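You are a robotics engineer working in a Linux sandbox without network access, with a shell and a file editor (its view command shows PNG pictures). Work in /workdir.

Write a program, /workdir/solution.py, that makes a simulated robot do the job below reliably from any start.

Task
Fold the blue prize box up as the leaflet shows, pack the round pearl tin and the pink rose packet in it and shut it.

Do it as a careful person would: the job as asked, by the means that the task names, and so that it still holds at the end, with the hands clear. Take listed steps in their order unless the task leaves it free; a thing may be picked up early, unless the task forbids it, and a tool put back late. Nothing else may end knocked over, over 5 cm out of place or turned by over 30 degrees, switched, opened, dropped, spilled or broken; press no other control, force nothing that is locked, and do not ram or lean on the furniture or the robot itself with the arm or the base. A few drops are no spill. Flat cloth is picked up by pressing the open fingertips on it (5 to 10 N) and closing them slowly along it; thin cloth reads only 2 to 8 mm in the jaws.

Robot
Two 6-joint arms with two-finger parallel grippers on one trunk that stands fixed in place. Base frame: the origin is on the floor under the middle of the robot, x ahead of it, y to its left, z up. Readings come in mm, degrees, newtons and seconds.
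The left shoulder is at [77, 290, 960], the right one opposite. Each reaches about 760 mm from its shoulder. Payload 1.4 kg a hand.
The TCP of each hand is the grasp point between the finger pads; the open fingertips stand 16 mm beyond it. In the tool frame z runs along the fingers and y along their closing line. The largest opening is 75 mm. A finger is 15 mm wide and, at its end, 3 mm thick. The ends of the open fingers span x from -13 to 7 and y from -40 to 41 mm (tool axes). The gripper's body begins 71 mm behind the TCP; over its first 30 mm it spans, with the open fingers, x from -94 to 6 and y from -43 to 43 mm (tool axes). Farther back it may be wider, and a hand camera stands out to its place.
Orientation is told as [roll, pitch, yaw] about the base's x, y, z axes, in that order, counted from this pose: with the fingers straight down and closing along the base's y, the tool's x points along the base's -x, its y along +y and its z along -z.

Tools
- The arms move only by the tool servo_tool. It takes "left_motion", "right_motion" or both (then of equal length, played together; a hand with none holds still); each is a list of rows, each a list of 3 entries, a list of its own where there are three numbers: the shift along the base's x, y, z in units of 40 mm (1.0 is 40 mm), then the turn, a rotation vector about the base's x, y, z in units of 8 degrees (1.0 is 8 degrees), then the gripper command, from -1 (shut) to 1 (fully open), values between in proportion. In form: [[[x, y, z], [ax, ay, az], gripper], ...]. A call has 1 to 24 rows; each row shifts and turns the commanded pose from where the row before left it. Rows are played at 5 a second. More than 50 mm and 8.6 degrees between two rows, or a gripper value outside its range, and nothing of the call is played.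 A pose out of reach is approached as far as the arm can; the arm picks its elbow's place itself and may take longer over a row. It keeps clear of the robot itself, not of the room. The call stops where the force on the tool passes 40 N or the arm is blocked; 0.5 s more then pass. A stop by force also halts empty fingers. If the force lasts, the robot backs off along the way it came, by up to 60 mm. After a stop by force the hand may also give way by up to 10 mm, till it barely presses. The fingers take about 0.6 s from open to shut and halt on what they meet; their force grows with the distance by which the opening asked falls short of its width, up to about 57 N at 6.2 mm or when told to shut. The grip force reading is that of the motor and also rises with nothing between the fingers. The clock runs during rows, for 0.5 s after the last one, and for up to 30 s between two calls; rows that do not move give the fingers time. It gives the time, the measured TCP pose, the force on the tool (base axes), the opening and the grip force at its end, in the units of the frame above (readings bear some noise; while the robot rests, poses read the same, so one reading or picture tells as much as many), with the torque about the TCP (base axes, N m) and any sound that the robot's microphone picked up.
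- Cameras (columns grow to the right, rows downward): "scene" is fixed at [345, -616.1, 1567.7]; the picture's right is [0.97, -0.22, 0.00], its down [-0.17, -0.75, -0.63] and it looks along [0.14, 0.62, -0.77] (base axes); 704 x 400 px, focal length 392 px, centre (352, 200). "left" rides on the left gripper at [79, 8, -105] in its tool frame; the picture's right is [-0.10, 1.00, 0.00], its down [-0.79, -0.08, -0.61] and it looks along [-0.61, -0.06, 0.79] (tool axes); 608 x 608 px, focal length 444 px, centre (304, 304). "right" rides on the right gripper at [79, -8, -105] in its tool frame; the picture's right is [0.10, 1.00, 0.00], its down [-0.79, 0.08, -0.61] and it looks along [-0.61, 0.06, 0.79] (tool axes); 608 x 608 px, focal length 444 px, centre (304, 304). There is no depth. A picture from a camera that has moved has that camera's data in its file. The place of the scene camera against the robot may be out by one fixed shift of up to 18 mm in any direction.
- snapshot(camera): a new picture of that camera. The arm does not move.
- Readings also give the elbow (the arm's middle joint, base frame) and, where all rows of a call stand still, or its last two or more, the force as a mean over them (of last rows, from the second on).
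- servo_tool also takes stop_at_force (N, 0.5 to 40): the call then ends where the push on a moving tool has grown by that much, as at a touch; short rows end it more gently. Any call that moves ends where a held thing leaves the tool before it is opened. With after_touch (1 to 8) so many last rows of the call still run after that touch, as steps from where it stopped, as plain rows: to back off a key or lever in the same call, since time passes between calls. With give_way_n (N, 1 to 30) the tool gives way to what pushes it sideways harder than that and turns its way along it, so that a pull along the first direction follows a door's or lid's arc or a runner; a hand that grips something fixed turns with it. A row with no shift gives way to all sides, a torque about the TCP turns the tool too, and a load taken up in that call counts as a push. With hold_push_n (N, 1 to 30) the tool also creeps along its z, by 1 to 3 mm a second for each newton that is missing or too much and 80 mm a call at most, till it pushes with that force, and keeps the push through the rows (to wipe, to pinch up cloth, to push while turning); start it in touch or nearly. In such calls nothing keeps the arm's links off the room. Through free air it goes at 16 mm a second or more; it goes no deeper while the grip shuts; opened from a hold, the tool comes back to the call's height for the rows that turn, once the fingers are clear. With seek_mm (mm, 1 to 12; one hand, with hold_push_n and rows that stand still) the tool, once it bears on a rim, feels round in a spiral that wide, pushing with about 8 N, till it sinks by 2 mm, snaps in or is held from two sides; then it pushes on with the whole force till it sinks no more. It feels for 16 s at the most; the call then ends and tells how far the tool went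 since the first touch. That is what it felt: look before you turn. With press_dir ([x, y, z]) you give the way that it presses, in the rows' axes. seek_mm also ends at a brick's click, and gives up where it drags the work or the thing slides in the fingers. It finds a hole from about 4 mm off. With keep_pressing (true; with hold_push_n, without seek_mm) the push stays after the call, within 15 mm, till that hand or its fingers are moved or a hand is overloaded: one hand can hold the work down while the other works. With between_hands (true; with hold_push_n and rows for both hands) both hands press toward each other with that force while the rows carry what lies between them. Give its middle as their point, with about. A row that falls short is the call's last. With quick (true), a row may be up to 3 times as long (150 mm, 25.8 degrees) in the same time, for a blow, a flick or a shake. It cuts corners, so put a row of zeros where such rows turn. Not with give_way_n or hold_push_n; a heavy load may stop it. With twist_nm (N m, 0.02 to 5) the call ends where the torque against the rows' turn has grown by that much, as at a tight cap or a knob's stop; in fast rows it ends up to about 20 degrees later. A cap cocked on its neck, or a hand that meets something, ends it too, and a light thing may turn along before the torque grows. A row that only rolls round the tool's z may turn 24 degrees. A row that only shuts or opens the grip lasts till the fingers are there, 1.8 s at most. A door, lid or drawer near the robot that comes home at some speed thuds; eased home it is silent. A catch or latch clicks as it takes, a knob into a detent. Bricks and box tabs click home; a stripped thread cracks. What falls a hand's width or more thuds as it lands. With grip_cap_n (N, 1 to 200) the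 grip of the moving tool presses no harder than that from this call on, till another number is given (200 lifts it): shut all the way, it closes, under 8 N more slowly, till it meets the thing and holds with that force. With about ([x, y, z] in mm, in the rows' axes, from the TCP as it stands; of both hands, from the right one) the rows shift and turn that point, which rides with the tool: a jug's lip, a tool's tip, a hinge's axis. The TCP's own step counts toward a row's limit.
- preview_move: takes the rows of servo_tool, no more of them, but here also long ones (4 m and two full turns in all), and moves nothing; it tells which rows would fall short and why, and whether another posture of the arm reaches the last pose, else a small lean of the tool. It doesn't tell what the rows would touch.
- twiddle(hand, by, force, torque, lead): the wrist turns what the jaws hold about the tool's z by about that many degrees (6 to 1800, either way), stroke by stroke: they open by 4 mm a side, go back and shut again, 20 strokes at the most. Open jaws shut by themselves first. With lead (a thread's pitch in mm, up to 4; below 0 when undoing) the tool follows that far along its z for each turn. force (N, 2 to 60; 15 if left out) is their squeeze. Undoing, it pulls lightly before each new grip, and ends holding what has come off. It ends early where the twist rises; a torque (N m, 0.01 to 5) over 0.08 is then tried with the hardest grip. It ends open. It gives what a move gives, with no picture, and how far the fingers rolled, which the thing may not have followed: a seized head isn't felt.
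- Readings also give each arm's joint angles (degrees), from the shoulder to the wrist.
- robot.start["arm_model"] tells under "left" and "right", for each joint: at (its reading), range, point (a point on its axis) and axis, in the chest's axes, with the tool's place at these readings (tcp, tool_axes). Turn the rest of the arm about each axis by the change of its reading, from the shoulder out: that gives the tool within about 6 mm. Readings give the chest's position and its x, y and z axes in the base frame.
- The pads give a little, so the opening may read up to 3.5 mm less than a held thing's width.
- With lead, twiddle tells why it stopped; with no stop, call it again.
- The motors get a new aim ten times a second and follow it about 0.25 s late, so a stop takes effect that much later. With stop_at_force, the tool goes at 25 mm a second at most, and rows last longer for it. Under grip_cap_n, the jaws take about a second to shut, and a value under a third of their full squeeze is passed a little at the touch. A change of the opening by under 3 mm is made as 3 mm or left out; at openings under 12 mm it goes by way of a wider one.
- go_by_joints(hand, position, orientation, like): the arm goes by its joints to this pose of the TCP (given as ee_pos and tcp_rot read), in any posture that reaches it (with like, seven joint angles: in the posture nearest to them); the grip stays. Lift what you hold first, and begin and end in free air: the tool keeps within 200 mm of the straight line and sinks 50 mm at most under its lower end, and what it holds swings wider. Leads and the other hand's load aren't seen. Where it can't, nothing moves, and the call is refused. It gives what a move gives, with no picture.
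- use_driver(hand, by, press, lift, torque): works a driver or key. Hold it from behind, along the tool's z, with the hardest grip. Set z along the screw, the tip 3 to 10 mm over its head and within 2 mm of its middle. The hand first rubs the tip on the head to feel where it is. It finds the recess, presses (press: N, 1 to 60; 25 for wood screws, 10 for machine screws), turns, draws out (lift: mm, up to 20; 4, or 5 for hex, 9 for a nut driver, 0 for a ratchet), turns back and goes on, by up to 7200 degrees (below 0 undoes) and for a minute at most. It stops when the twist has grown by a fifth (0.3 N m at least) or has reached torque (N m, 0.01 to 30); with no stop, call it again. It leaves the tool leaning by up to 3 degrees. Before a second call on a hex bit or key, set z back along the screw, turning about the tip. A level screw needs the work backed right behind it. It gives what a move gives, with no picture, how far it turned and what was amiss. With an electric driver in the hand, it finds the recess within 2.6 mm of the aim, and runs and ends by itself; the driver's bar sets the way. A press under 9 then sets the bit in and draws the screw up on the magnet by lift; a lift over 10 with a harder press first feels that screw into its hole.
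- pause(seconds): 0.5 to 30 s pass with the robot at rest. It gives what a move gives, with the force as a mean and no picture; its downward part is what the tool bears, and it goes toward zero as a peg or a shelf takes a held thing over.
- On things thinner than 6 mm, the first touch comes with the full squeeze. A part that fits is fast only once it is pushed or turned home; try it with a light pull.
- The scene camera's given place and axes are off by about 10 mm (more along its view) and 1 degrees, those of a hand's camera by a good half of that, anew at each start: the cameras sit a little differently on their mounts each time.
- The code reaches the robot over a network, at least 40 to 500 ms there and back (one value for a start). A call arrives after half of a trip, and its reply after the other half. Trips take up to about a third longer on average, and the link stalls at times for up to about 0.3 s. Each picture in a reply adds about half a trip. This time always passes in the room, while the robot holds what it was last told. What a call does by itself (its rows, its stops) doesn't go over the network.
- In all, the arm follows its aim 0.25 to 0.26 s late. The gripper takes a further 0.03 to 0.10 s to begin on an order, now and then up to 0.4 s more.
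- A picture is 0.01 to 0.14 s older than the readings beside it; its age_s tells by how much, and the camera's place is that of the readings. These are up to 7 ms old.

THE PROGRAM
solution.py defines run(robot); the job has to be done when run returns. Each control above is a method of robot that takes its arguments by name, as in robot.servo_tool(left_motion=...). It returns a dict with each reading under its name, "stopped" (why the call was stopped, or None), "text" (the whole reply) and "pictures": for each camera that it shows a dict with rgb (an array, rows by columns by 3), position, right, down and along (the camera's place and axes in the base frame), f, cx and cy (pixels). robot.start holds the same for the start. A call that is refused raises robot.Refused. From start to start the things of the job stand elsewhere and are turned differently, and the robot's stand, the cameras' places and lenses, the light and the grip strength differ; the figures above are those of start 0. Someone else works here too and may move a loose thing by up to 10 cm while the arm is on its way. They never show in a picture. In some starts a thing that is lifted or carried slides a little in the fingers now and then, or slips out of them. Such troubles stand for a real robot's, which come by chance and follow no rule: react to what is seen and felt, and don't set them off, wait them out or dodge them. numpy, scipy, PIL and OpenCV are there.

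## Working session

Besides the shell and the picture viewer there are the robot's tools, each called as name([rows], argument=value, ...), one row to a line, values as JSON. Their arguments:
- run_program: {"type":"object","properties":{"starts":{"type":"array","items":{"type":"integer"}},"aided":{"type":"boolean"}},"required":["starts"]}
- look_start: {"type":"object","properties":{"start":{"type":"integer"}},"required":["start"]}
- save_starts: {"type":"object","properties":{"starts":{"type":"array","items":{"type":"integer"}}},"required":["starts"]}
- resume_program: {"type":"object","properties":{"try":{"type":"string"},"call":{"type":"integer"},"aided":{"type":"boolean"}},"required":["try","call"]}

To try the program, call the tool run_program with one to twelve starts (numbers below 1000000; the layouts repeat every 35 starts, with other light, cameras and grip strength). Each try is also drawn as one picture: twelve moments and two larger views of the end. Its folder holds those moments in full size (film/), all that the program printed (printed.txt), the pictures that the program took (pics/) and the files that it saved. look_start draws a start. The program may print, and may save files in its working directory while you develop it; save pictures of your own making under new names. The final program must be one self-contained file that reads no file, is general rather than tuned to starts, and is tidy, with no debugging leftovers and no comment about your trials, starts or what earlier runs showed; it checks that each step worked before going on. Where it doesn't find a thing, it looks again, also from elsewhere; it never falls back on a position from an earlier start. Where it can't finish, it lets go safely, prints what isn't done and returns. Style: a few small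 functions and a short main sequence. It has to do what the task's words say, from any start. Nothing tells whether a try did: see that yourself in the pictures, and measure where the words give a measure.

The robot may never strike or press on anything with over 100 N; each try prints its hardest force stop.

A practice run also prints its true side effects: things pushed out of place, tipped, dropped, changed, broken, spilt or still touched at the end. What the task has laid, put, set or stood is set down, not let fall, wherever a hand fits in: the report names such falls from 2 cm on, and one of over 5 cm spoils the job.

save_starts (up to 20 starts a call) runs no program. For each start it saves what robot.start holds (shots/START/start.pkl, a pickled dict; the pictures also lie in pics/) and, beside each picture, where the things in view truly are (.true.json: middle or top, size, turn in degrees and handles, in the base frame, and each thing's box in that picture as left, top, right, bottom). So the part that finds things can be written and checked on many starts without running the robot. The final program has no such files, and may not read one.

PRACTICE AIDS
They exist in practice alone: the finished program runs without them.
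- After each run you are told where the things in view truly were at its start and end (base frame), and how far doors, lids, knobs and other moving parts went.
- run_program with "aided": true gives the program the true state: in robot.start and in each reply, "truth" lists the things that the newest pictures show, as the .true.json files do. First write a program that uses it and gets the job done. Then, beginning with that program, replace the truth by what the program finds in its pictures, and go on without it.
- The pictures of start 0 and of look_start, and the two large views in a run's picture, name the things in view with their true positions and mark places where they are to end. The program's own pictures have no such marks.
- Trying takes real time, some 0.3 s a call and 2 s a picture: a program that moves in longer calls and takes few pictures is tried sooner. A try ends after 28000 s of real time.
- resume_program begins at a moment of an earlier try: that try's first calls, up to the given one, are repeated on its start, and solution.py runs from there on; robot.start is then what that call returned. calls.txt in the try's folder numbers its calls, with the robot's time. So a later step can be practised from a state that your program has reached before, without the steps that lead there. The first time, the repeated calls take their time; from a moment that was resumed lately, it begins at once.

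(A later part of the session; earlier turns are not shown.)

```bash
cd /workdir; cat src/d_model.py src/f_plan.py
```

```text
# ---------------------------------------------------------------- what is where

PLAY = 0.15         # how far the joints stray from their usual faults in any one picture
BOX_POSE = [0, 1, 5]


class World:
    """A Kalman estimate of the arms' faults, the cameras' mounts, the box's pose and its crease angles."""

    def __init__(self):
        spreads = {"box": [15, 15, 0.3, 0.05, 0.05, 3], "creases": [0.05] * (len(NAMES) - 1)}
        for hand in HANDS:
            spreads.update({hand: ARM_SPREAD, hand + " camera": [6, 4.5, 6] + [0.6] * 3, hand + " play": [PLAY] * 6})
        ends = np.cumsum([len(spread) for spread in spreads.values()])
        self.part = {name: np.arange(end - len(spread), end) for (name, spread), end in zip(spreads.items(), ends)}
        self.state = np.zeros(ends[-1])
        self.state[2] = TABLE
        self.cover = np.diag(np.concatenate(list(spreads.values())) ** 2.0)
        self.mounts, self.locked = {}, []

    def __getitem__(self, name):
        return self.state[self.part[name]]

    def reset(self, index, values, spreads):
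        """Replaces a part of the estimate by a fresh guess."""
        self.state[index] = values
        self.cover[index, :] = self.cover[:, index] = 0
        self.cover[index, index] = np.square(spreads)

    def loosen(self, shift):
        """Allows for the box having shifted by about this much, and its started creases having settled."""
        self.cover[BOX_POSE, BOX_POSE] += np.square([shift, shift, shift / 3])
        started = self.part["creases"][(self["creases"] > 3) & ~np.isin(NAMES[1:], self.locked)]
        self.cover[started, started] += (shift / 3) ** 2

    def expect(self, crease, angle, spread):
        self.reset(self.part["creases"][NAMES.index(crease) - 1], angle, spread)

    def lock(self, angles):
        for crease, angle in angles.items():
            self.expect(crease, angle, 0.05)
            self.locked.append(crease)

    def angle(self, crease):
        return self["creases"][NAMES.index(crease) - 1]

    def doubt(self, crease):
        return np.sqrt(np.diag(self.cover)[self.part["creases"][NAMES.index(crease) - 1]])

    def box(self):
        pose = self["box"]
        return pose[:3], turn([pose[3], pose[4], 0]) @ turn(Z * pose[5])

    def true_pose(self, hand, position, axes):
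        error = fault_effects(hand, position, axes) @ self[hand]
        return position + error[:3], turn(error[3:]) @ axes

    def read_pose(self, hand, position, axes):
        """What the arm reads when its TCP is truly at this pose."""
        error = fault_effects(hand, position, axes) @ self[hand]
        error = fault_effects(hand, position - error[:3], turn(-error[3:]) @ axes) @ self[hand]
        return position - error[:3], turn(-error[3:]) @ axes

    def camera(self, shot):
        """A shot's true view in the base frame, and how the state shifts and turns it (6 rows)."""
        hand, (position, axes) = shot.hand, given_pose(shot.picture)
        (offset, tilt), mount = self.mounts[hand], self[hand + " camera"]
        tool = axes @ tilt.T
        tcp = position - tool @ offset
        faults, effects = fault_effects(hand, tcp, tool), np.zeros((6, len(self.state)))
        error = faults @ self[hand] + faults[:, :6] @ self[hand + " play"]
        tool = turn(error[3:]) @ tool
        lever = tool @ (offset + mount[:3])
        faults[:3] += np.radians(np.cross(faults[3:].T, lever)).T
        effects[:, self.part[hand]], effects[:, self.part[hand + " play"]] = faults, faults[:, :6]
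        effects[:, self.part[hand + " camera"]] = np.kron(np.eye(2), tool)
        return View(shot.picture, tcp + error[:3] + lever, tool @ turn(mount[3:]) @ tilt), effects

    def box_view(self, shot):
        view, (origin, frame) = self.camera(shot)[0], self.box()
        return View(shot.picture, frame.T @ (view.position - origin), frame.T @ view.axes)

    def tool_view(self, hand, picture):
        (offset, tilt), mount = self.mounts[hand], self[hand + " camera"]
        return View(picture, offset + mount[:3], turn(mount[3:]) @ tilt)

    def solve(self, prior, misses, slopes, weights):
        """One Gauss-Newton step from the state so far; gives the covariance that goes with it."""
        weighted = slopes.T * weights
        cover = np.linalg.solve(np.eye(len(prior)) + self.cover @ weighted @ slopes, self.cover)
        self.state = prior - cover @ weighted @ (misses + slopes @ (prior - self.state))
        return (cover + cover.T) / 2

    def see_fingers(self, hand, picture, opening):
        """Finds how a hand's camera sits on its mount from its own open fingers."""
        (offset, tilt), prior = self.mounts[hand], self.state.copy()
        nominal = View(picture, offset, tilt)
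        shifts, scores = zip(*[find_fingertip(picture, nominal, side, opening) for side in (1, -1)])
        if min(scores) < 0.3 or np.linalg.norm(shifts[0] - shifts[1]) > 25:
            return False
        ends = np.array([vec(3, side * (opening / 2 + 1), 9) for side in (1, -1)])
        seen = nominal.pixels(ends) + shifts
        for _ in range(3):
            view = self.tool_view(hand, picture)
            slopes = np.zeros((4, len(prior)))
            twice = np.repeat(ends, 2, axis=0)
            pulls = pixel_slopes(view, twice, np.tile(np.eye(2), (2, 1)))
            slopes[:, self.part[hand + " camera"]] = -twist_slopes(pulls, twice - view.position)
            cover = self.solve(prior, (view.pixels(ends) - seen).ravel(), slopes, np.ones(4))
        self.cover = cover
        return True

    def edge_misses(self, shot, index, pixels, normals):
        """How far the edge samples lie beyond the pixels matched to them, and how the state changes that."""
        view, effects = self.camera(shot)
        (origin, frame), (turns, shifts, directions, hinges) = self.box(), fold(self["creases"])
        panels = EDGE_PANEL[index]
        local = np.einsum("nij,nj->ni", turns[panels], EDGE_POINT[index]) + shifts[panels]
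        points = local @ frame.T + origin
        pulls = pixel_slopes(view, points, normals)
        slopes = -twist_slopes(pulls, points - view.position) @ effects
        slopes[:, self.part["box"]] = twist_slopes(pulls, points - origin)
        swings = np.radians(np.cross(directions, local[:, None] - hinges))
        slopes[:, self.part["creases"]] = np.einsum("nki,ni->nk", swings, pulls @ frame) * CARRIED_BY[panels]
        return np.sum((view.pixels(points) - pixels) * normals, axis=1), slopes

    def matches(self, shot, scale):
        """The edges expected in a shot: misses, slopes, weights, panels, lengths and whether they are seen."""
        index, pixels, normals, lengths = expected_edges(shot, self.box_view(shot), self["creases"])
        seen, gaps = shot.nearest_edges(pixels, normals, 5 + 3 * scale)
        misses, slopes = self.edge_misses(shot, index, seen, normals)
        weights = lengths / 16 / (1 + (gaps / (2 * scale + 1.5)) ** 4) / (scale ** 2 + misses ** 2)
        return misses, slopes, weights, EDGE_PANEL[index], lengths, gaps < 3

    def fit(self, shots, scales=(20, 12, 8, 5, 3, 2, 1, 1)):
        """Fits the estimate to the card's edges in one shot from each hand, or from one of them.
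        Gives for each panel the length of edge that is expected and the length that is seen."""
        for shot in shots:
            self.reset(self.part[shot.hand + " play"], 0, PLAY)
        prior = self.state.copy()
        for scale in scales:
            *terms, panels, lengths, seen = map(np.concatenate, zip(*[self.matches(shot, scale) for shot in shots]))
            cover = self.solve(prior, *terms)
        self.cover = cover
        return np.bincount(panels, lengths, len(NAMES)), np.bincount(panels, lengths * seen, len(NAMES))

    def search(self, shots, thing, pose, reach, yaws, step=12, table=None):
        """The pose (x, y, yaw) near this one at which a thing's points show the surfaces that they should,
        and its score, which is about 1 for one clear sighting."""
        (points, rewards), views = thing, [self.camera(shot)[0] for shot in shots]
        for _ in range(3):
            places = grid(*[np.arange(-way, way + 0.1, step) for way in reach], [TABLE]) + (*pose[:2], 0)
            scores = np.zeros((len(yaws), len(places)))
            for (k, yaw), (shot, view) in product(enumerate(yaws), zip(shots, views)):
                kinds = shot.kind_at(view.pixels(places[:, None] + points @ turn(Z * (pose[2] + yaw)).T))
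                scores[k] += np.maximum(rewards[range(len(points)), kinds].mean(axis=1), 0) ** 3
            scores *= table.room(places) > 10 if table else 1
            k, place = np.unravel_index(np.argmax(scores), scores.shape)
            pose, reach, step = vec(*places[place, :2], pose[2] + yaws[k]), (step, step), step / 3
            yaws = np.linspace(-1, 1, 7) * (yaws[1] - yaws[0]) if len(yaws) > 1 else [0]
        return pose, np.cbrt(np.max(scores))

    def search_box(self, shots, reach):
        """Puts the box where its shape covers the most blue and the least table."""
        points = card_points(self["creases"])[::9]
        box = points, np.tile(vec(-1, 1, -0.3, -0.3, 0), (len(points), 1))
        self.reset(BOX_POSE, self.search(shots, box, self.state[BOX_POSE], reach, range(-48, 49, 12), 20)[0], (15, 15, 4))


def pixel_slopes(view, points, normals):
    """How far the points' pixels move along the normals for a shift of the points."""
    local = view.local(points)
    along = -np.sum(normals * local[:, :2], axis=1) / local[:, 2]
    return np.c_[normals, along] * (view.focal / local[:, 2:]) @ view.axes.T


def twist_slopes(pulls, levers):
    return np.c_[pulls, np.radians(np.cross(levers, pulls))]


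# ---------------------------------------------------------------- choosing how to hold the hands

BEAM = vec(-100, -450, 800), vec(152, 450, 855)     # corners of the beam that carries the arms
ARM_GAP = 30
APPROACH = 4        # number of aims on a hand's way through free air
PARKED = 350, 300, 210, 0, -20, -72
MOST_LEAD = 110     # the robot calls an arm blocked when its command leads it by much more


def aim_angles(hand, aim):
    return joint_angles(hand, aim.tip - aim.axes @ TIP, aim.axes)[0]


def arm_balls(hand, angles, opening):
    """Centres and radii of balls that fill an arm, the fingers first."""
    directions, points, (position, axes) = joint_lines(hand, angles)
    rods = [((1.5, side * (opening / 2 + 1), 13, 3), (x, side * (opening / 2 + 12), -62, 12))
            for side in (1, -1) for x in (-6, -38, -70)]
    rods += [((x, -32, -80, 13), (x, 32, -80, 13)) for x in (-8, -44, -80)]
    rods += [((-44, 0, -105, 30), (-44, 0, -170, 30)), ((-20, 0, -118, 6), (87, 8 * HANDS[hand], -115, 17))]
    rods = np.array(rods)
    rods[..., :3] = rods[..., :3] @ axes.T + position
    motor = directions[4] * HANDS[hand]
    links = [(points[4] + 30 * motor, points[4] + 62 * motor), (points[3], points[4] + 45 * motor),
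             (points[3] - 12 * directions[3], points[3] + 12 * directions[3]), (points[3], points[2])]
    rods = np.r_[rods, np.insert(links, 3, 34, axis=2)]
    return np.linspace(rods[:, 0], rods[:, 1], 7, axis=1).reshape(-1, 4)


def gap_between(balls, others):
    return np.min(cdist(balls[:, :3], others[:, :3]) - balls[:, 3:] - others[:, 3], initial=99)


def body_gap(hand, balls):
    centres, radii = balls[:-14, :3], balls[:-14, 3]
    return min(np.min(np.linalg.norm(centres - np.clip(centres, *BEAM), axis=1) - radii) - 4,
               np.min(np.linalg.norm((centres - arm_root(hand))[:, :2], axis=1) - radii) - 75)


def stances(ahead, backs, asides, spins):
    """Ways to hold a hand, with their costs: the camera side faces ahead, then the hand is spun and leant.
    The first lean of each list is the best one."""
    upright = np.c_[ahead, np.cross(-Z, ahead), -Z]
    return [(((back - backs[0]) / 15) ** 2 + ((aside - asides[0]) / 20) ** 2,
             turn(np.cross(ahead, Z) * back) @ turn(ahead * aside) @ turn(Z * spin) @ upright)
            for back, aside, spin in product(backs, asides, spins)]


def by_joints(hand, start, end, count):
    """Aims on the way from one aim to another when every joint turns evenly."""
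    way = np.linspace(aim_angles(hand, start), aim_angles(hand, end), count + 1)[1:]
    evenly = np.linspace((start.tip[2], start.opening), (end.tip[2], end.opening), count + 1)[1:]
    poses = [joint_lines(hand, angles)[2] for angles in way]
    return [Aim((*(position + axes @ TIP)[:2], height), axes, opening)
            for (position, axes), (height, opening) in zip(poses, evenly)]


def above(aim, height=85):
    return aim.but(Z * max(height - aim.tip[2], 15), push=0 * Z)


def lookout(hand, x, y, height, roll, pitch, yaw):
    """A pose for the left hand in the base frame, or its mirror image for the right."""
    side = HANDS[hand]
    return Aim((x, y * side, TABLE + height), tool_axes(roll * side, pitch, yaw * side), 75)


def fits(rig, hand, path, card):
    """What it costs an arm to follow a path and the balls that it sweeps; None if it cannot."""
    box = rig.world.box()
    aims = [aim.placed(*box) for aim in path[:2:-2] + path[2::-1] + [above(path[0])]]
    swept, spare = [], 99
    for aim in aims + by_joints(hand, aims[-1], lookout(hand, *PARKED), 9)[:5]:
        angles = aim_angles(hand, aim)
        pushing = angles + give_per_newton(hand, angles) @ aim.push
        spare = min(spare, *(np.minimum(angles, pushing) - JOINT_MIN), *(JOINT_MAX - np.maximum(angles, pushing)))
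        if spare < 4:
            return None
        balls = arm_balls(hand, angles, aim.opening)
        spare = min(spare, body_gap(hand, balls), 2 * np.min(card.query(balls[:, :3], distance_upper_bound=90)[0] - balls[:, 3]),
                    np.min((balls[:, 2] - balls[:, 3])[balls[:, 3] > 11]) - box[0][2] - 10)
        swept.append(balls)
        if aim.push.any():
            swept.append(arm_balls(hand, pushing, aim.opening) - (0, 0, 0, 12))
            lead = np.linalg.norm(joint_lines(hand, pushing)[2][0] + aim.axes @ TIP - aim.tip)
            spare = min(spare, body_gap(hand, swept[-1]) - 18, (MOST_LEAD - lead) / 2)
        if spare < 4:
            return None
    return 12 / spare, np.concatenate(swept)


def options(rig, hand, route, choices, card):
    """The paths that a hand can follow clear of the card, cheapest first. route gives the path for a stance."""
    origin, frame = rig.world.box()
    card = cKDTree(np.r_[card @ frame.T + origin, rig.obstacles])
    found = []
    for cost, axes in choices:
        path = route(axes)
        fit = fits(rig, hand, path, card)
        if fit:
            found.append((cost + fit[0], path, fit[1]))
    return sorted(found, key=lambda option: option[0])


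def approach(rig, hand, aim):
    """Aims that take a hand through free air to this one."""
    return [rig.in_box(step) for step in by_joints(hand, rig.aim[hand], aim.placed(*rig.world.box()), APPROACH)]


def letting_go(aim, opening):
    return [aim.but(push=0 * Z, opening=opening, rows=4), above(aim.but(opening=opening))]


def let_go(rig, openings):
    """Relaxes the hands where they are, opens them this wide and lifts them."""
    for _ in range(3):
        if rig.move({hand: letting_go(rig.state(hand), opening) for hand, opening in openings.items()}):
            return


def whole_paths(rig, paths):
    """The paths with their ways in and out; a hand that is done first stays till the other is."""
    length = max(map(len, paths.values()))
    return {hand: approach(rig, hand, above(path[0])) + [path[0].but(12 * Z), path[0].but(rows=3)] + path[1:]
            + [path[-1].but()] * (length - len(path)) + letting_go(path[-1], max(path[0].opening, path[-1].opening))
            for hand, path in paths.items()}


def plan(rig, *jobs):
    """The cheapest paths for one of these jobs. A job gives, for each hand that takes part, a route and stances."""
    choices = [(sum(option[0] for option in chosen), job, chosen) for job in jobs
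               for chosen in product(*[options(rig, hand, *job[hand]) for hand in job])]
    for margin in (9, 0):
        gap, refused = ARM_GAP, []
        for _, job, chosen in sorted(choices, key=lambda choice: choice[0])[:6000]:
            _, paths, balls = zip(*chosen)
            if any(path in refused for path in paths):
                continue
            if len(balls) == 1 or (gap_between(balls[0][::3], balls[1][::3]) > gap < gap_between(*balls)):
                whole = whole_paths(rig, dict(zip(job, paths)))
                objection = rig.objection(whole, margin)
                if not objection:
                    return whole
                if "other arm" in objection:
                    gap = max(gap + 2, gap_between(balls[0], balls[-1]) - 5)
                else:
                    refused += [path for hand, path in zip(job, paths) if hand in objection]
    raise Failed("the hands cannot get at it")


def bracing(hold, step):
    """The force with which a hand holds the card against the other one's push."""
    return *(-0.8 * step.push[:2] * hold.push.any()), hold.push[2]


def drift(rig, hand, aim):
    """The shift and turn on the table by which a hand, and with it the wall that it grips, has left its aim."""
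    state = rig.state(hand)
    normal, wanted = state.axes[:, 1] * (1, 1, 0), aim.axes[:, 1] * (1, 1, 0)
    frame = turn(np.degrees(np.cross(wanted, normal)))
    return (state.tip - frame @ aim.tip) * (1, 1, 0), frame


def follow(rig, paths):
    """Plays a plan. Where a finger slips off or is held up, the hands are lifted and the answer is False."""
    lead, *helpers = sorted(paths, key=lambda hand: -sum(aim.way is not None for aim in paths[hand]))
    first, extra, offset, shifted = APPROACH, 0 * Z, 0 * Z, (0 * Z, np.eye(3))
    if not (rig.move({hand: path[:first] for hand, path in paths.items()}, pace=40, rest=1) and still_there(rig, paths)):
        return False
    for k, aim in enumerate(paths[lead]):
        if aim.way is None and aim.feel is None and k + 1 < len(paths[lead]):
            continue
        way, feel = (0 * Z if direction is None else direction for direction in (aim.way, aim.feel))
        for again in range(3):
            stage = {lead: [step.placed(*shifted).but(offset, push=step.push + extra * step.push.any(), rows=2 if again else step.rows)
                            for step in paths[lead][first:k + 1]]}
            for hand in helpers:
                stage[hand] = [hold.but(push=bracing(hold, step), rows=1 if again else hold.rows) if way.any() or feel.any()
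                               else hold for hold, step in zip(paths[hand][first:], stage[lead])]
            moved, first = rig.move(stage, pace=40), k
            for hand in helpers:
                if paths[hand][APPROACH].opening > paths[hand][k].opening == 0:
                    shifted = drift(rig, hand, paths[hand][k])
            miss = aim.placed(*shifted).tip + offset - rig.state(lead).tip
            DEBUG(rig, lead, '%d x(%.1f,%.1f,%.1f) m(%.0f,%.0f,%.0f)' % (k - 4, *extra, *miss) + (' d(%.0f,%.0f,%.1f)' % (*shifted[0][:2], turn_vector(shifted[1])[2]) if shifted[0].any() else ''), paths)
            if not moved and "held thing" in rig.reading["text"]:
                continue
            extra = np.clip(extra + 0.08 * miss * way.any(), -4, 4)
            if not moved or miss @ way < 5 or np.linalg.norm(miss) > 30:
                break
        if not moved or miss @ way > 12 or abs(miss @ feel) > 16 or np.linalg.norm(miss) > 30:
            let_go(rig, {hand: path[-1].opening for hand, path in paths.items()})
            return False
        first, offset = k + 1, offset - feel * (miss @ feel)
    return True


def travel(rig, aims):
    for _ in range(3):
        if rig.move({hand: approach(rig, hand, aim) for hand, aim in aims.items()}, pace=40, rest=1):
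            return
        let_go(rig, dict.fromkeys(aims, 75))
    raise Failed("an arm was held up on its way")


def park(rig, pose=PARKED):
    """Takes both hands to a lookout. One that seems to push there has lost track of its commanded pose."""
    travel(rig, {hand: rig.in_box(lookout(hand, *pose)) for hand in HANDS})
    for hand in HANDS:
        if np.linalg.norm(rig.state(hand).push) > 2:
            DEBUG(rig, 'step', 'RESYNC %s %s' % (hand, rig.state(hand).push.round(1)))
            rig.settle(hand, 75)
```

```bash
cd /workdir; cat src/g_fold.py src/h_look.py
```

```text
# ---------------------------------------------------------------- folding

SIDEWAYS = (0, 10, -10, 20, -20, 30, -30)
ROLES = (("left", "right"), ("right", "left"))


def finger_ribs(axes, ahead, opening):
    """The long edges of the shut fingers, or of the hindmost open finger's pad: lower ends and slants."""
    faces = [(-np.sign(axes[:, 1] @ ahead) * opening / 2, 0)] if opening else [(-2.2, -0.22), (2.2, 0.22)]
    ribs = np.array([((x, y, 0), (dx, dy, -1)) for (x, dx), (y, dy) in product([(4.5, 0), (-4.5, -1)], faces)]) @ axes.T
    return ribs[:, 0], ribs[:, 1] / np.maximum(ribs[:, 1, 2:], 0.1)


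def leaning_on(axes, edge, depth, ahead, opening=0):
    """Where the fingertips are when they touch an edge ahead of them and reach depth mm below it."""
    ends, slants = finger_ribs(axes, ahead, opening)
    level = np.min(ends[:, 2]) + depth
    return edge - ahead * np.max((ends + slants * np.maximum(level - ends[:, 2:], 0)) @ ahead) - Z * level


def pressing(spot, hand, push):
    """The route and stances of a hand that holds the card down."""
    def route(axes):
        return [Aim((*spot, CARD + 3), axes), Aim((*spot, CARD), axes, push=push)]
    return route, stances(-HANDS[hand] * Y, (20, 0, 10, 30, 40), (0, 15, -15, 30, -30), range(0, 360, 30))


def rocking(spot, hand, push):
    """The route and stances of a hand that lowers the raised lid onto the other's finger, then holds it down."""
    press, choices = pressing(spot, hand, push)

    def route(axes):
        near, pressed = press(axes)
        return [near.but(65 * Z)] * 3 + [near.but(9 * Z, rows=6), pressed.but(push=push, rows=6)]
    return route, choices


def clamping(spot, hand, push, lean=8):
    """The route and stances of a hand that holds a side wall, which leans outwards."""
    def route(axes):
        place = Aim((*spot, 20), axes, 40)
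        return [place, place.but(opening=0, rows=5), place.but(opening=0, push=push)]
    inward = -np.sign(spot[0])
    return route, stances(inward * X, [lean], vec(20, 10, 30, 40) * -inward * HANDS[hand], (90, -90))


def sweeping(arc, depth=None, opening=0, rising=1.5, backs=(16, 8, 0, 24), inset=11):
    """The route and stances of a finger that takes a panel by its edge along an arc.
    With no depth to get under it, the edge is lifted off the table by friction alone."""
    depth = np.clip(arc[0][0][2], 0, 11) if depth is None else depth
    ahead, clearance = unit((arc[0][2] - arc[0][1]) * (1, 1, 0)), arc[0][0][2] - depth
    bearing = -3 * Z * (abs(clearance) < 1)

    def route(axes):
        path, back = [], max(np.degrees(np.arcsin(axes[:, 2] @ ahead)), 0)
        for edge, out, fold_way, push, rows in arc:
            progress = np.clip((1 + out @ ahead) * rising, 0, 1)
            hand, gap = turn(np.cross(Z, ahead) * back * progress) @ axes, opening * np.interp(progress, (0.7, 1), (1, 0.4))
            by_face = leaning_on(hand, edge, depth, ahead, gap)
            by_end = leaning_on(hand, edge - inset * out, 0, ahead, gap)
            if by_face @ ahead < by_end @ ahead:
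                path.append(Aim(by_face, hand, gap, push, rows, fold_way))
            else:
                path.append(Aim(by_end, hand, gap, 1.3 * push, rows, fold_way))
        seat, end = path[0], path[-1].but(-15 * fold_way, push=0 * Z, rows=3)
        run_up = (9 + 3 * np.clip(depth - 12, 0, 12) * (inset > 11)) * ahead
        return [seat.but(8 * Z - 1.2 * run_up, push=0 * Z), seat.but(-run_up, push=bearing, rows=3),
                seat.but(push=seat.push + bearing, rows=4, feel=ahead)] + path[1:] + [end, end.but(20 * (Z - ahead), rows=2)]
    if opening:
        least = np.degrees(np.arcsin(np.clip((CARD + 3 - clearance) / opening, -0.2, 1)))
        return route, stances(ahead, least + vec(5, 0, 12), SIDEWAYS, (90, -90))
    choices = stances(ahead, backs, SIDEWAYS, (90, -90)) + stances(ahead, np.subtract(backs, 9), SIDEWAYS, [0])
    overhangs = [np.max(finger_ribs(axes, ahead, 0)[1] @ ahead) for _, axes in choices]
    return route, [(cost + 20 * max(overhang + 0.1, 0) ** 2, axes)
                   for (cost, axes), overhang in zip(choices, overhangs) if overhang < 0.27]


def swinging(arc, hand):
    """The route and stances of a finger that swings an upright ear round by its top edge."""
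    def route(axes):
        path = []
        for edge, out, fold_way, push, rows in arc:
            tip = leaning_on(axes, edge, 14, unit(fold_way * (1, 1, 0))) + out * (axes @ vec(7, 0, 14) @ out)
            path.append(Aim(tip, axes, 0, push, rows, fold_way))
        return [path[0].but(-14 * path[0].way, push=0 * Z)] * 3 + path[1:] + [path[-1].but(25 * Z - 15 * fold_way, push=0 * Z)]
    return route, stances(-HANDS[hand] * Y, (15, 0, 30), (0, 15, -15), range(0, 360, 30))


def lifting(spot, hand, push):
    """The route and stances of a hand that lifts the box's front a little by a side wall, then holds it down."""
    clamp, choices = clamping(spot, hand, push)

    def route(axes):
        place, shut, pressed = clamp(axes)
        lifted, inward = shut.placed(15 * Z, turn(2.7 * X)).but(rows=3), -np.sign(spot[0])
        upright = pressed.but(2.5 * inward * X, axes=turn(8 * inward * Y) @ axes)
        return [place, shut] + [lifted] * 3 + [shut.but(rows=4)] + [pressed] * 5 + [upright]
    return route, choices


def straddling(axes, y, z, opening, lean, *more):
    """An aim for a hand astride the front wall, given by its inner fingertip and its outward lean."""
    tilt, back = turn(-lean * X), np.degrees(np.arcsin(-axes[1, 2]))
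    return Aim(vec(0, y, z) + tilt @ Y * opening / 2, tilt @ turn(back * X) @ axes, opening, *more)


def tucking_in(axes):
    """Aims that fold the inner wall down, ease it over the floor, pinch it home and drag its tabs into their slots."""
    return [straddling(axes, *step) for step in (
        (46, 29, 38, 14, (0, -4, -7), 5, -Z), (58, 19, 27, -5, (0, -3, -1), 4, -Z), (75, 22, 7, 5, (0, -2, 1), 5),
        (75, 20, 7, -7, (0, 0, -6), 6, Y), (73.5, 18, 7, -3, (0, 8, -7), 3), (73.5, 14, 11, -2, (0, 8, -9), 1),
        (73.5, 14, 11, -2, (0, 8, -9), 4, Y), (73.5, 15, 11, 0, (0, 0, -1), 4), (55, 25, 45, 0, (0, 0, 0), 3))]


def rolling(arc):
    """The route and stances of a hand that raises the front wall and rolls the inner wall over it."""
    def route(axes):
        path = sweeping(arc, 17, 0, 0.3)[0](axes)[:-2]
        return path[:1] * 2 + path + [straddling(axes, *step) for step in (
            (83, 84, 42, 20, (0, -3.2, 0), 5, -Y), (67, 82, 42, 20, (0, -4.5, -2), 4, -Y),
            (56, 72, 46, 30, (0, -3, -4), 4, -unit(Y + Z)), (50, 60, 46, 32, (0, -1.5, -5.5), 4, -Z),
            (56, 48, 32, 28, (0, -2.5, -8), 8, -Z))] + tucking_in(axes)
    return route, stances(-Y, (30, 22), SIDEWAYS[:5], (90, -90))


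def rolling_again(arc):
    """The same for a front wall that has sprung open, with its creases bent."""
    def route(axes):
        path = [straddling(axes, spot[1] - 61, spot[2] + 43, 75, 35, push, rows, way) for spot, _, way, push, rows in arc]
        return [path[0].but(22 * Y, push=0 * Z)] * 3 + path + [straddling(axes, *step) for step in (
            (42, 72, 56, 42, (0, -5, 0), 4), (39, 52, 50, 28, (0, -5, -5), 5, -Z))] + tucking_in(axes)
    return route, stances(-Y, [30], SIDEWAYS[:5], (90, -90))


def spanning(arc):
    """The route and stances of an open hand with one finger on the lid and the other behind the back wall."""
    def route(axes):
        path = []
        for spot, out, fold_way, push, rows in arc:
            lean = turn(X * min(42, np.degrees(np.arccos(np.clip((spot[1] + 84) / 77, 0, 1)))))
            path.append(Aim(spot - lean @ Y * 39.5 + 1.5 * Z * (out[1] > 0.8), lean @ axes, 75, push, rows, fold_way))
        return ([path[0].but(vec(0, -45, 8), push=0 * Z), path[0].but(-25 * Y, push=0 * Z, rows=3)] + path
                + [path[-1].but(10 * Z, push=0 * Z, rows=3)])
    return route, stances(Y, [0], SIDEWAYS[:3], (90, -90))


def fold_job(world, roles, stroke, panel, spot, steps, held, hold, flat="floor", holding=pressing):
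    """A job in which one hand moves a spot on a panel's edge while the other holds down the panel named flat.
    A step gives the crease angles, the force along the fold, the force into the edge and its number of rows."""
    shapes, arc = [with_angles(world["creases"], step[0]) for step in steps], []
    for angles, (_, lift, press, rows) in zip(shapes, steps):
        edge, out, fold_way = on_panel(angles, panel, spot, flat)
        arc.append((edge, out, fold_way, lift * fold_way - press * out, rows))
    moving = [name for name, row in zip(NAMES, CARRIED_BY - CARRIED_BY[NAMES.index(flat)])
              if np.any(row * np.ptp(shapes, axis=0))]
    gripped = [] if holding in (pressing, rocking) else ["far side" if held[0] > 0 else "near side"]
    against = -0.7 * np.mean([step[3] for step in arc], axis=0) * (1, 1, 0)
    return {roles[0]: (*stroke(arc), raised_card(shapes[0], flat, moving)),
            roles[1]: (*holding(held, roles[1], against - hold * Z),
                       np.concatenate([raised_card(angles, flat, gripped) for angles in shapes]))}


def about(point, rotation_vector):
    """The shift and turn that make up a turn about a point."""
    frame = turn(rotation_vector)
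    return point - frame @ point, frame


def handling(spot, moves, dwell=0):
    """The route and stances of a hand that grips a wall of the tray and takes the box through these moves."""
    def route(axes):
        place = Aim((*spot, 22), axes, 45)
        shut = place.but(opening=0, rows=5)
        path = [place, shut] + [shut.placed(*move) for move in moves]
        path[len(path) // 2].rows += dwell
        return path
    return route, stances(-Y if abs(spot[0]) > 80 else X, (15, 5, -5, 27, 35), [0], (0, 180))


# ---------------------------------------------------------------- looking

HIGH_LOOKOUTS = (290, 330, 230, 0, -4, -5), (350, 270, 270, 0, -24, 0), PARKED
LOW_LOOKOUTS = (400, 150, 150, -10, 0, -40), (400, 110, 110, -25, 0, 10), (340, 140, 90, 0, -10, -80)
SPARE_LOOKOUTS = (330, 170, 260, 0, -15, -35), (450, 300, 230, 0, -22, -80)
WIDE_SCALES = 45, 30, 20, 14, 10, 7, 5, 3, 2, 1, 1


def shots_from(rig, pose, calibrate=False):
    park(rig, pose)
    return [rig.shot(hand, calibrate) for hand in HANDS]


def share_seen(expected, seen):
    return (seen.sum() + 20) / (expected.sum() + 40)


def first_guess(world, pairs, yaw):
    """How well the flat box fits these pairs of shots when it lies about this way round, and the fitted world."""
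    world = deepcopy(world)
    world.reset(BOX_POSE, (420, 0, yaw), 0)
    world.search_box(sum(pairs, []), (180, 320))
    return share_seen(*np.sum([world.fit(pair, WIDE_SCALES) for pair in reversed(pairs)], axis=0)), world


def survey(rig):
    """Finds the flat box, and from it how the arms and cameras are out of true. Gives the shots taken."""
    lookouts = HIGH_LOOKOUTS
    for _ in range(4):
        pairs = [shots_from(rig, pose, calibrate=True) for pose in lookouts]
        share, world = max((first_guess(rig.world, pairs, yaw) for yaw in (0, 180)), key=lambda guess: guess[0])
        if share < 0.7:
            lookouts = HIGH_LOOKOUTS + LOW_LOOKOUTS[:1]
        elif world["box"][5] > 90:
            rig.robot, rig.world = Mirrored(rig.robot), World()
        else:
            rig.world = world
            return sum(pairs + [look(rig, pose=pose) for pose in LOW_LOOKOUTS], [])
    raise Failed("the flat box is not to be seen")


def recognise(world, shots, changes):
    """How well the box fits shots taken after a step that was to bring creases to these angles, and the fitted
    world. The step may have come off wholly, partly or not at all, and the box may be somewhere else."""
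    guesses = []
    for moved, done in product((False, True), (1, 0, 0.65, 0.3) if changes else [1]):
        guess = deepcopy(world)
        guess.loosen(6)
        for crease, angle in changes.items():
            way = angle - world.angle(crease)
            guess.expect(crease, angle - (1 - done) * way, 4 + 0.1 * abs(way))
        if moved:
            guess.search_box(shots, (140, 140))
        lengths = np.array(guess.fit(shots))
        changed = [NAMES.index(crease) for crease in changes or NAMES]
        guesses.append(((share_seen(*lengths) + share_seen(*lengths[:, changed])) / 2, guess))
        if guesses[-1][0] > 0.85:
            break
    return max(guesses, key=lambda guess: guess[0])


def look(rig, changes=(), pose=PARKED):
    """Brings the estimate of the box up to date, from elsewhere if need be. Gives the shots taken."""
    for place in (pose, *SPARE_LOOKOUTS):
        shots = shots_from(rig, place)
        share, world = recognise(rig.world, shots, dict(changes))
        DEBUG(rig, 'look', (share, world))
        if share > 0.65:
            rig.world = world
            return shots
    raise Failed("the box is not to be made out")


def still_there(rig, hands):
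    """Whether the hands that hover over the box see it where it was."""
    world = deepcopy(rig.world)
    world.loosen(0.5)
    expected, seen = world.fit([rig.shot(hand) for hand in hands], (12, 8, 5, 3, 2, 1, 1))
    DEBUG(rig, 'glance', (share_seen(expected, seen), world, expected.sum()))
    if share_seen(expected, seen) > 0.7:
        rig.world = world
    return share_seen(expected, seen) > 0.5 or expected.sum() < 300


class Table:
    """The clear part of the table: its near edge, and for each y how far it reaches till the leaflet or its end."""

    def __init__(self, world, shots):
        xs, ys = np.arange(100, 900, 4), np.arange(-800, 800, 4)
        cells, votes = grid(xs, ys, [TABLE]), np.zeros((len(xs) * len(ys), HIDDEN + 1))
        for shot in shots:
            view = world.camera(shot)[0]
            nearness = np.linalg.norm(cells - view.position, axis=1) ** -4
            votes[range(len(cells)), shot.kind_at(view.pixels(cells))] += nearness
        votes[:, HIDDEN] = 1200.0 ** -4
        origin, frame = world.box()
        card = np.uint8(panel_at((cells - origin) @ frame) >= 0).reshape(len(xs), -1)
        kinds = np.where(cv2.dilate(card, np.ones((5, 5))), HIDDEN, np.argmax(votes, axis=1).reshape(card.shape))
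        wood = np.select([kinds == WOOD, np.isin(kinds, (BLUE, PALE))], [1, -1])
        near = np.argmin(np.cumsum(wood[xs < 420][:, np.abs(ys) < 250].sum(axis=1)))
        across = np.cumsum(wood[near:near + 60].sum(axis=0))
        own = slice(np.argmin(across[ys < 0]) + 1, np.sum(ys < 0) + np.argmax(across[ys >= 0]))
        blocked = cv2.morphologyEx(np.uint8(wood[near + 40:, own] < 0), cv2.MORPH_OPEN, np.ones((17, 17)))
        blocked[-1] = 1
        self.edge, self.ys, self.ends = xs[near] + 2, ys[own], xs[near + 40 + np.argmax(blocked, axis=0)]
        self.kinds = kinds

    def room(self, points):
        """How far points lie inside the table's sides and the leaflet."""
        return np.min([np.interp(points[..., 1], self.ys, self.ends) - points[..., 0],
                       points[..., 1] - self.ys[0], self.ys[-1] - points[..., 1]], axis=0)

    def obstacles(self):
        """Points on the leaflet, which leans back, and on whatever may stand beside the table."""
        slope = [(end + 0.7 * height, y, TABLE + height) for y, end in zip(self.ys[::2], self.ends[::2])
                 for height in range(0, 270, 8)]
        return np.r_[slope, grid(range(200, 900, 15), self.ys[[0, -1]] + (-20, 20), TABLE + np.arange(0, 210, 15))]


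def appearance(outline, colours):
    """Points on and round a gift, and what each kind of surface is worth there."""
    rings = [(outline * size, height) for size, height in ((0.92, 0), (0.92, GIFT_HEIGHT), (0.5, GIFT_HEIGHT))]
    rings += [(outline + unit(outline) * gap, height) for gap, height in ((5, 0), (5, GIFT_HEIGHT), (20, GIFT_HEIGHT / 2))]
    return (np.concatenate([np.insert(ring, 2, height, axis=1) for ring, height in rings]),
            np.repeat([colours, -np.array(colours)], 3 * len(outline), axis=0))


GIFT_HEIGHT = 20
ROUND = np.array([25 * turn(Z * angle)[:2, 0] for angle in range(0, 360, 30)])
OBLONG = np.array([spot for spot in grid(np.linspace(-45, 45, 5), (-22.5, 0, 22.5)) if spot[1] or abs(spot[0]) == 45])
GIFTS = {"pearl tin": (appearance(ROUND, (-1, -1, -1, 1, 0)), [0], ROUND),
         "rose packet": (appearance(OBLONG, (-1, -1, 1, 0.5, 0)), range(-90, 90, 30), OBLONG)}
```

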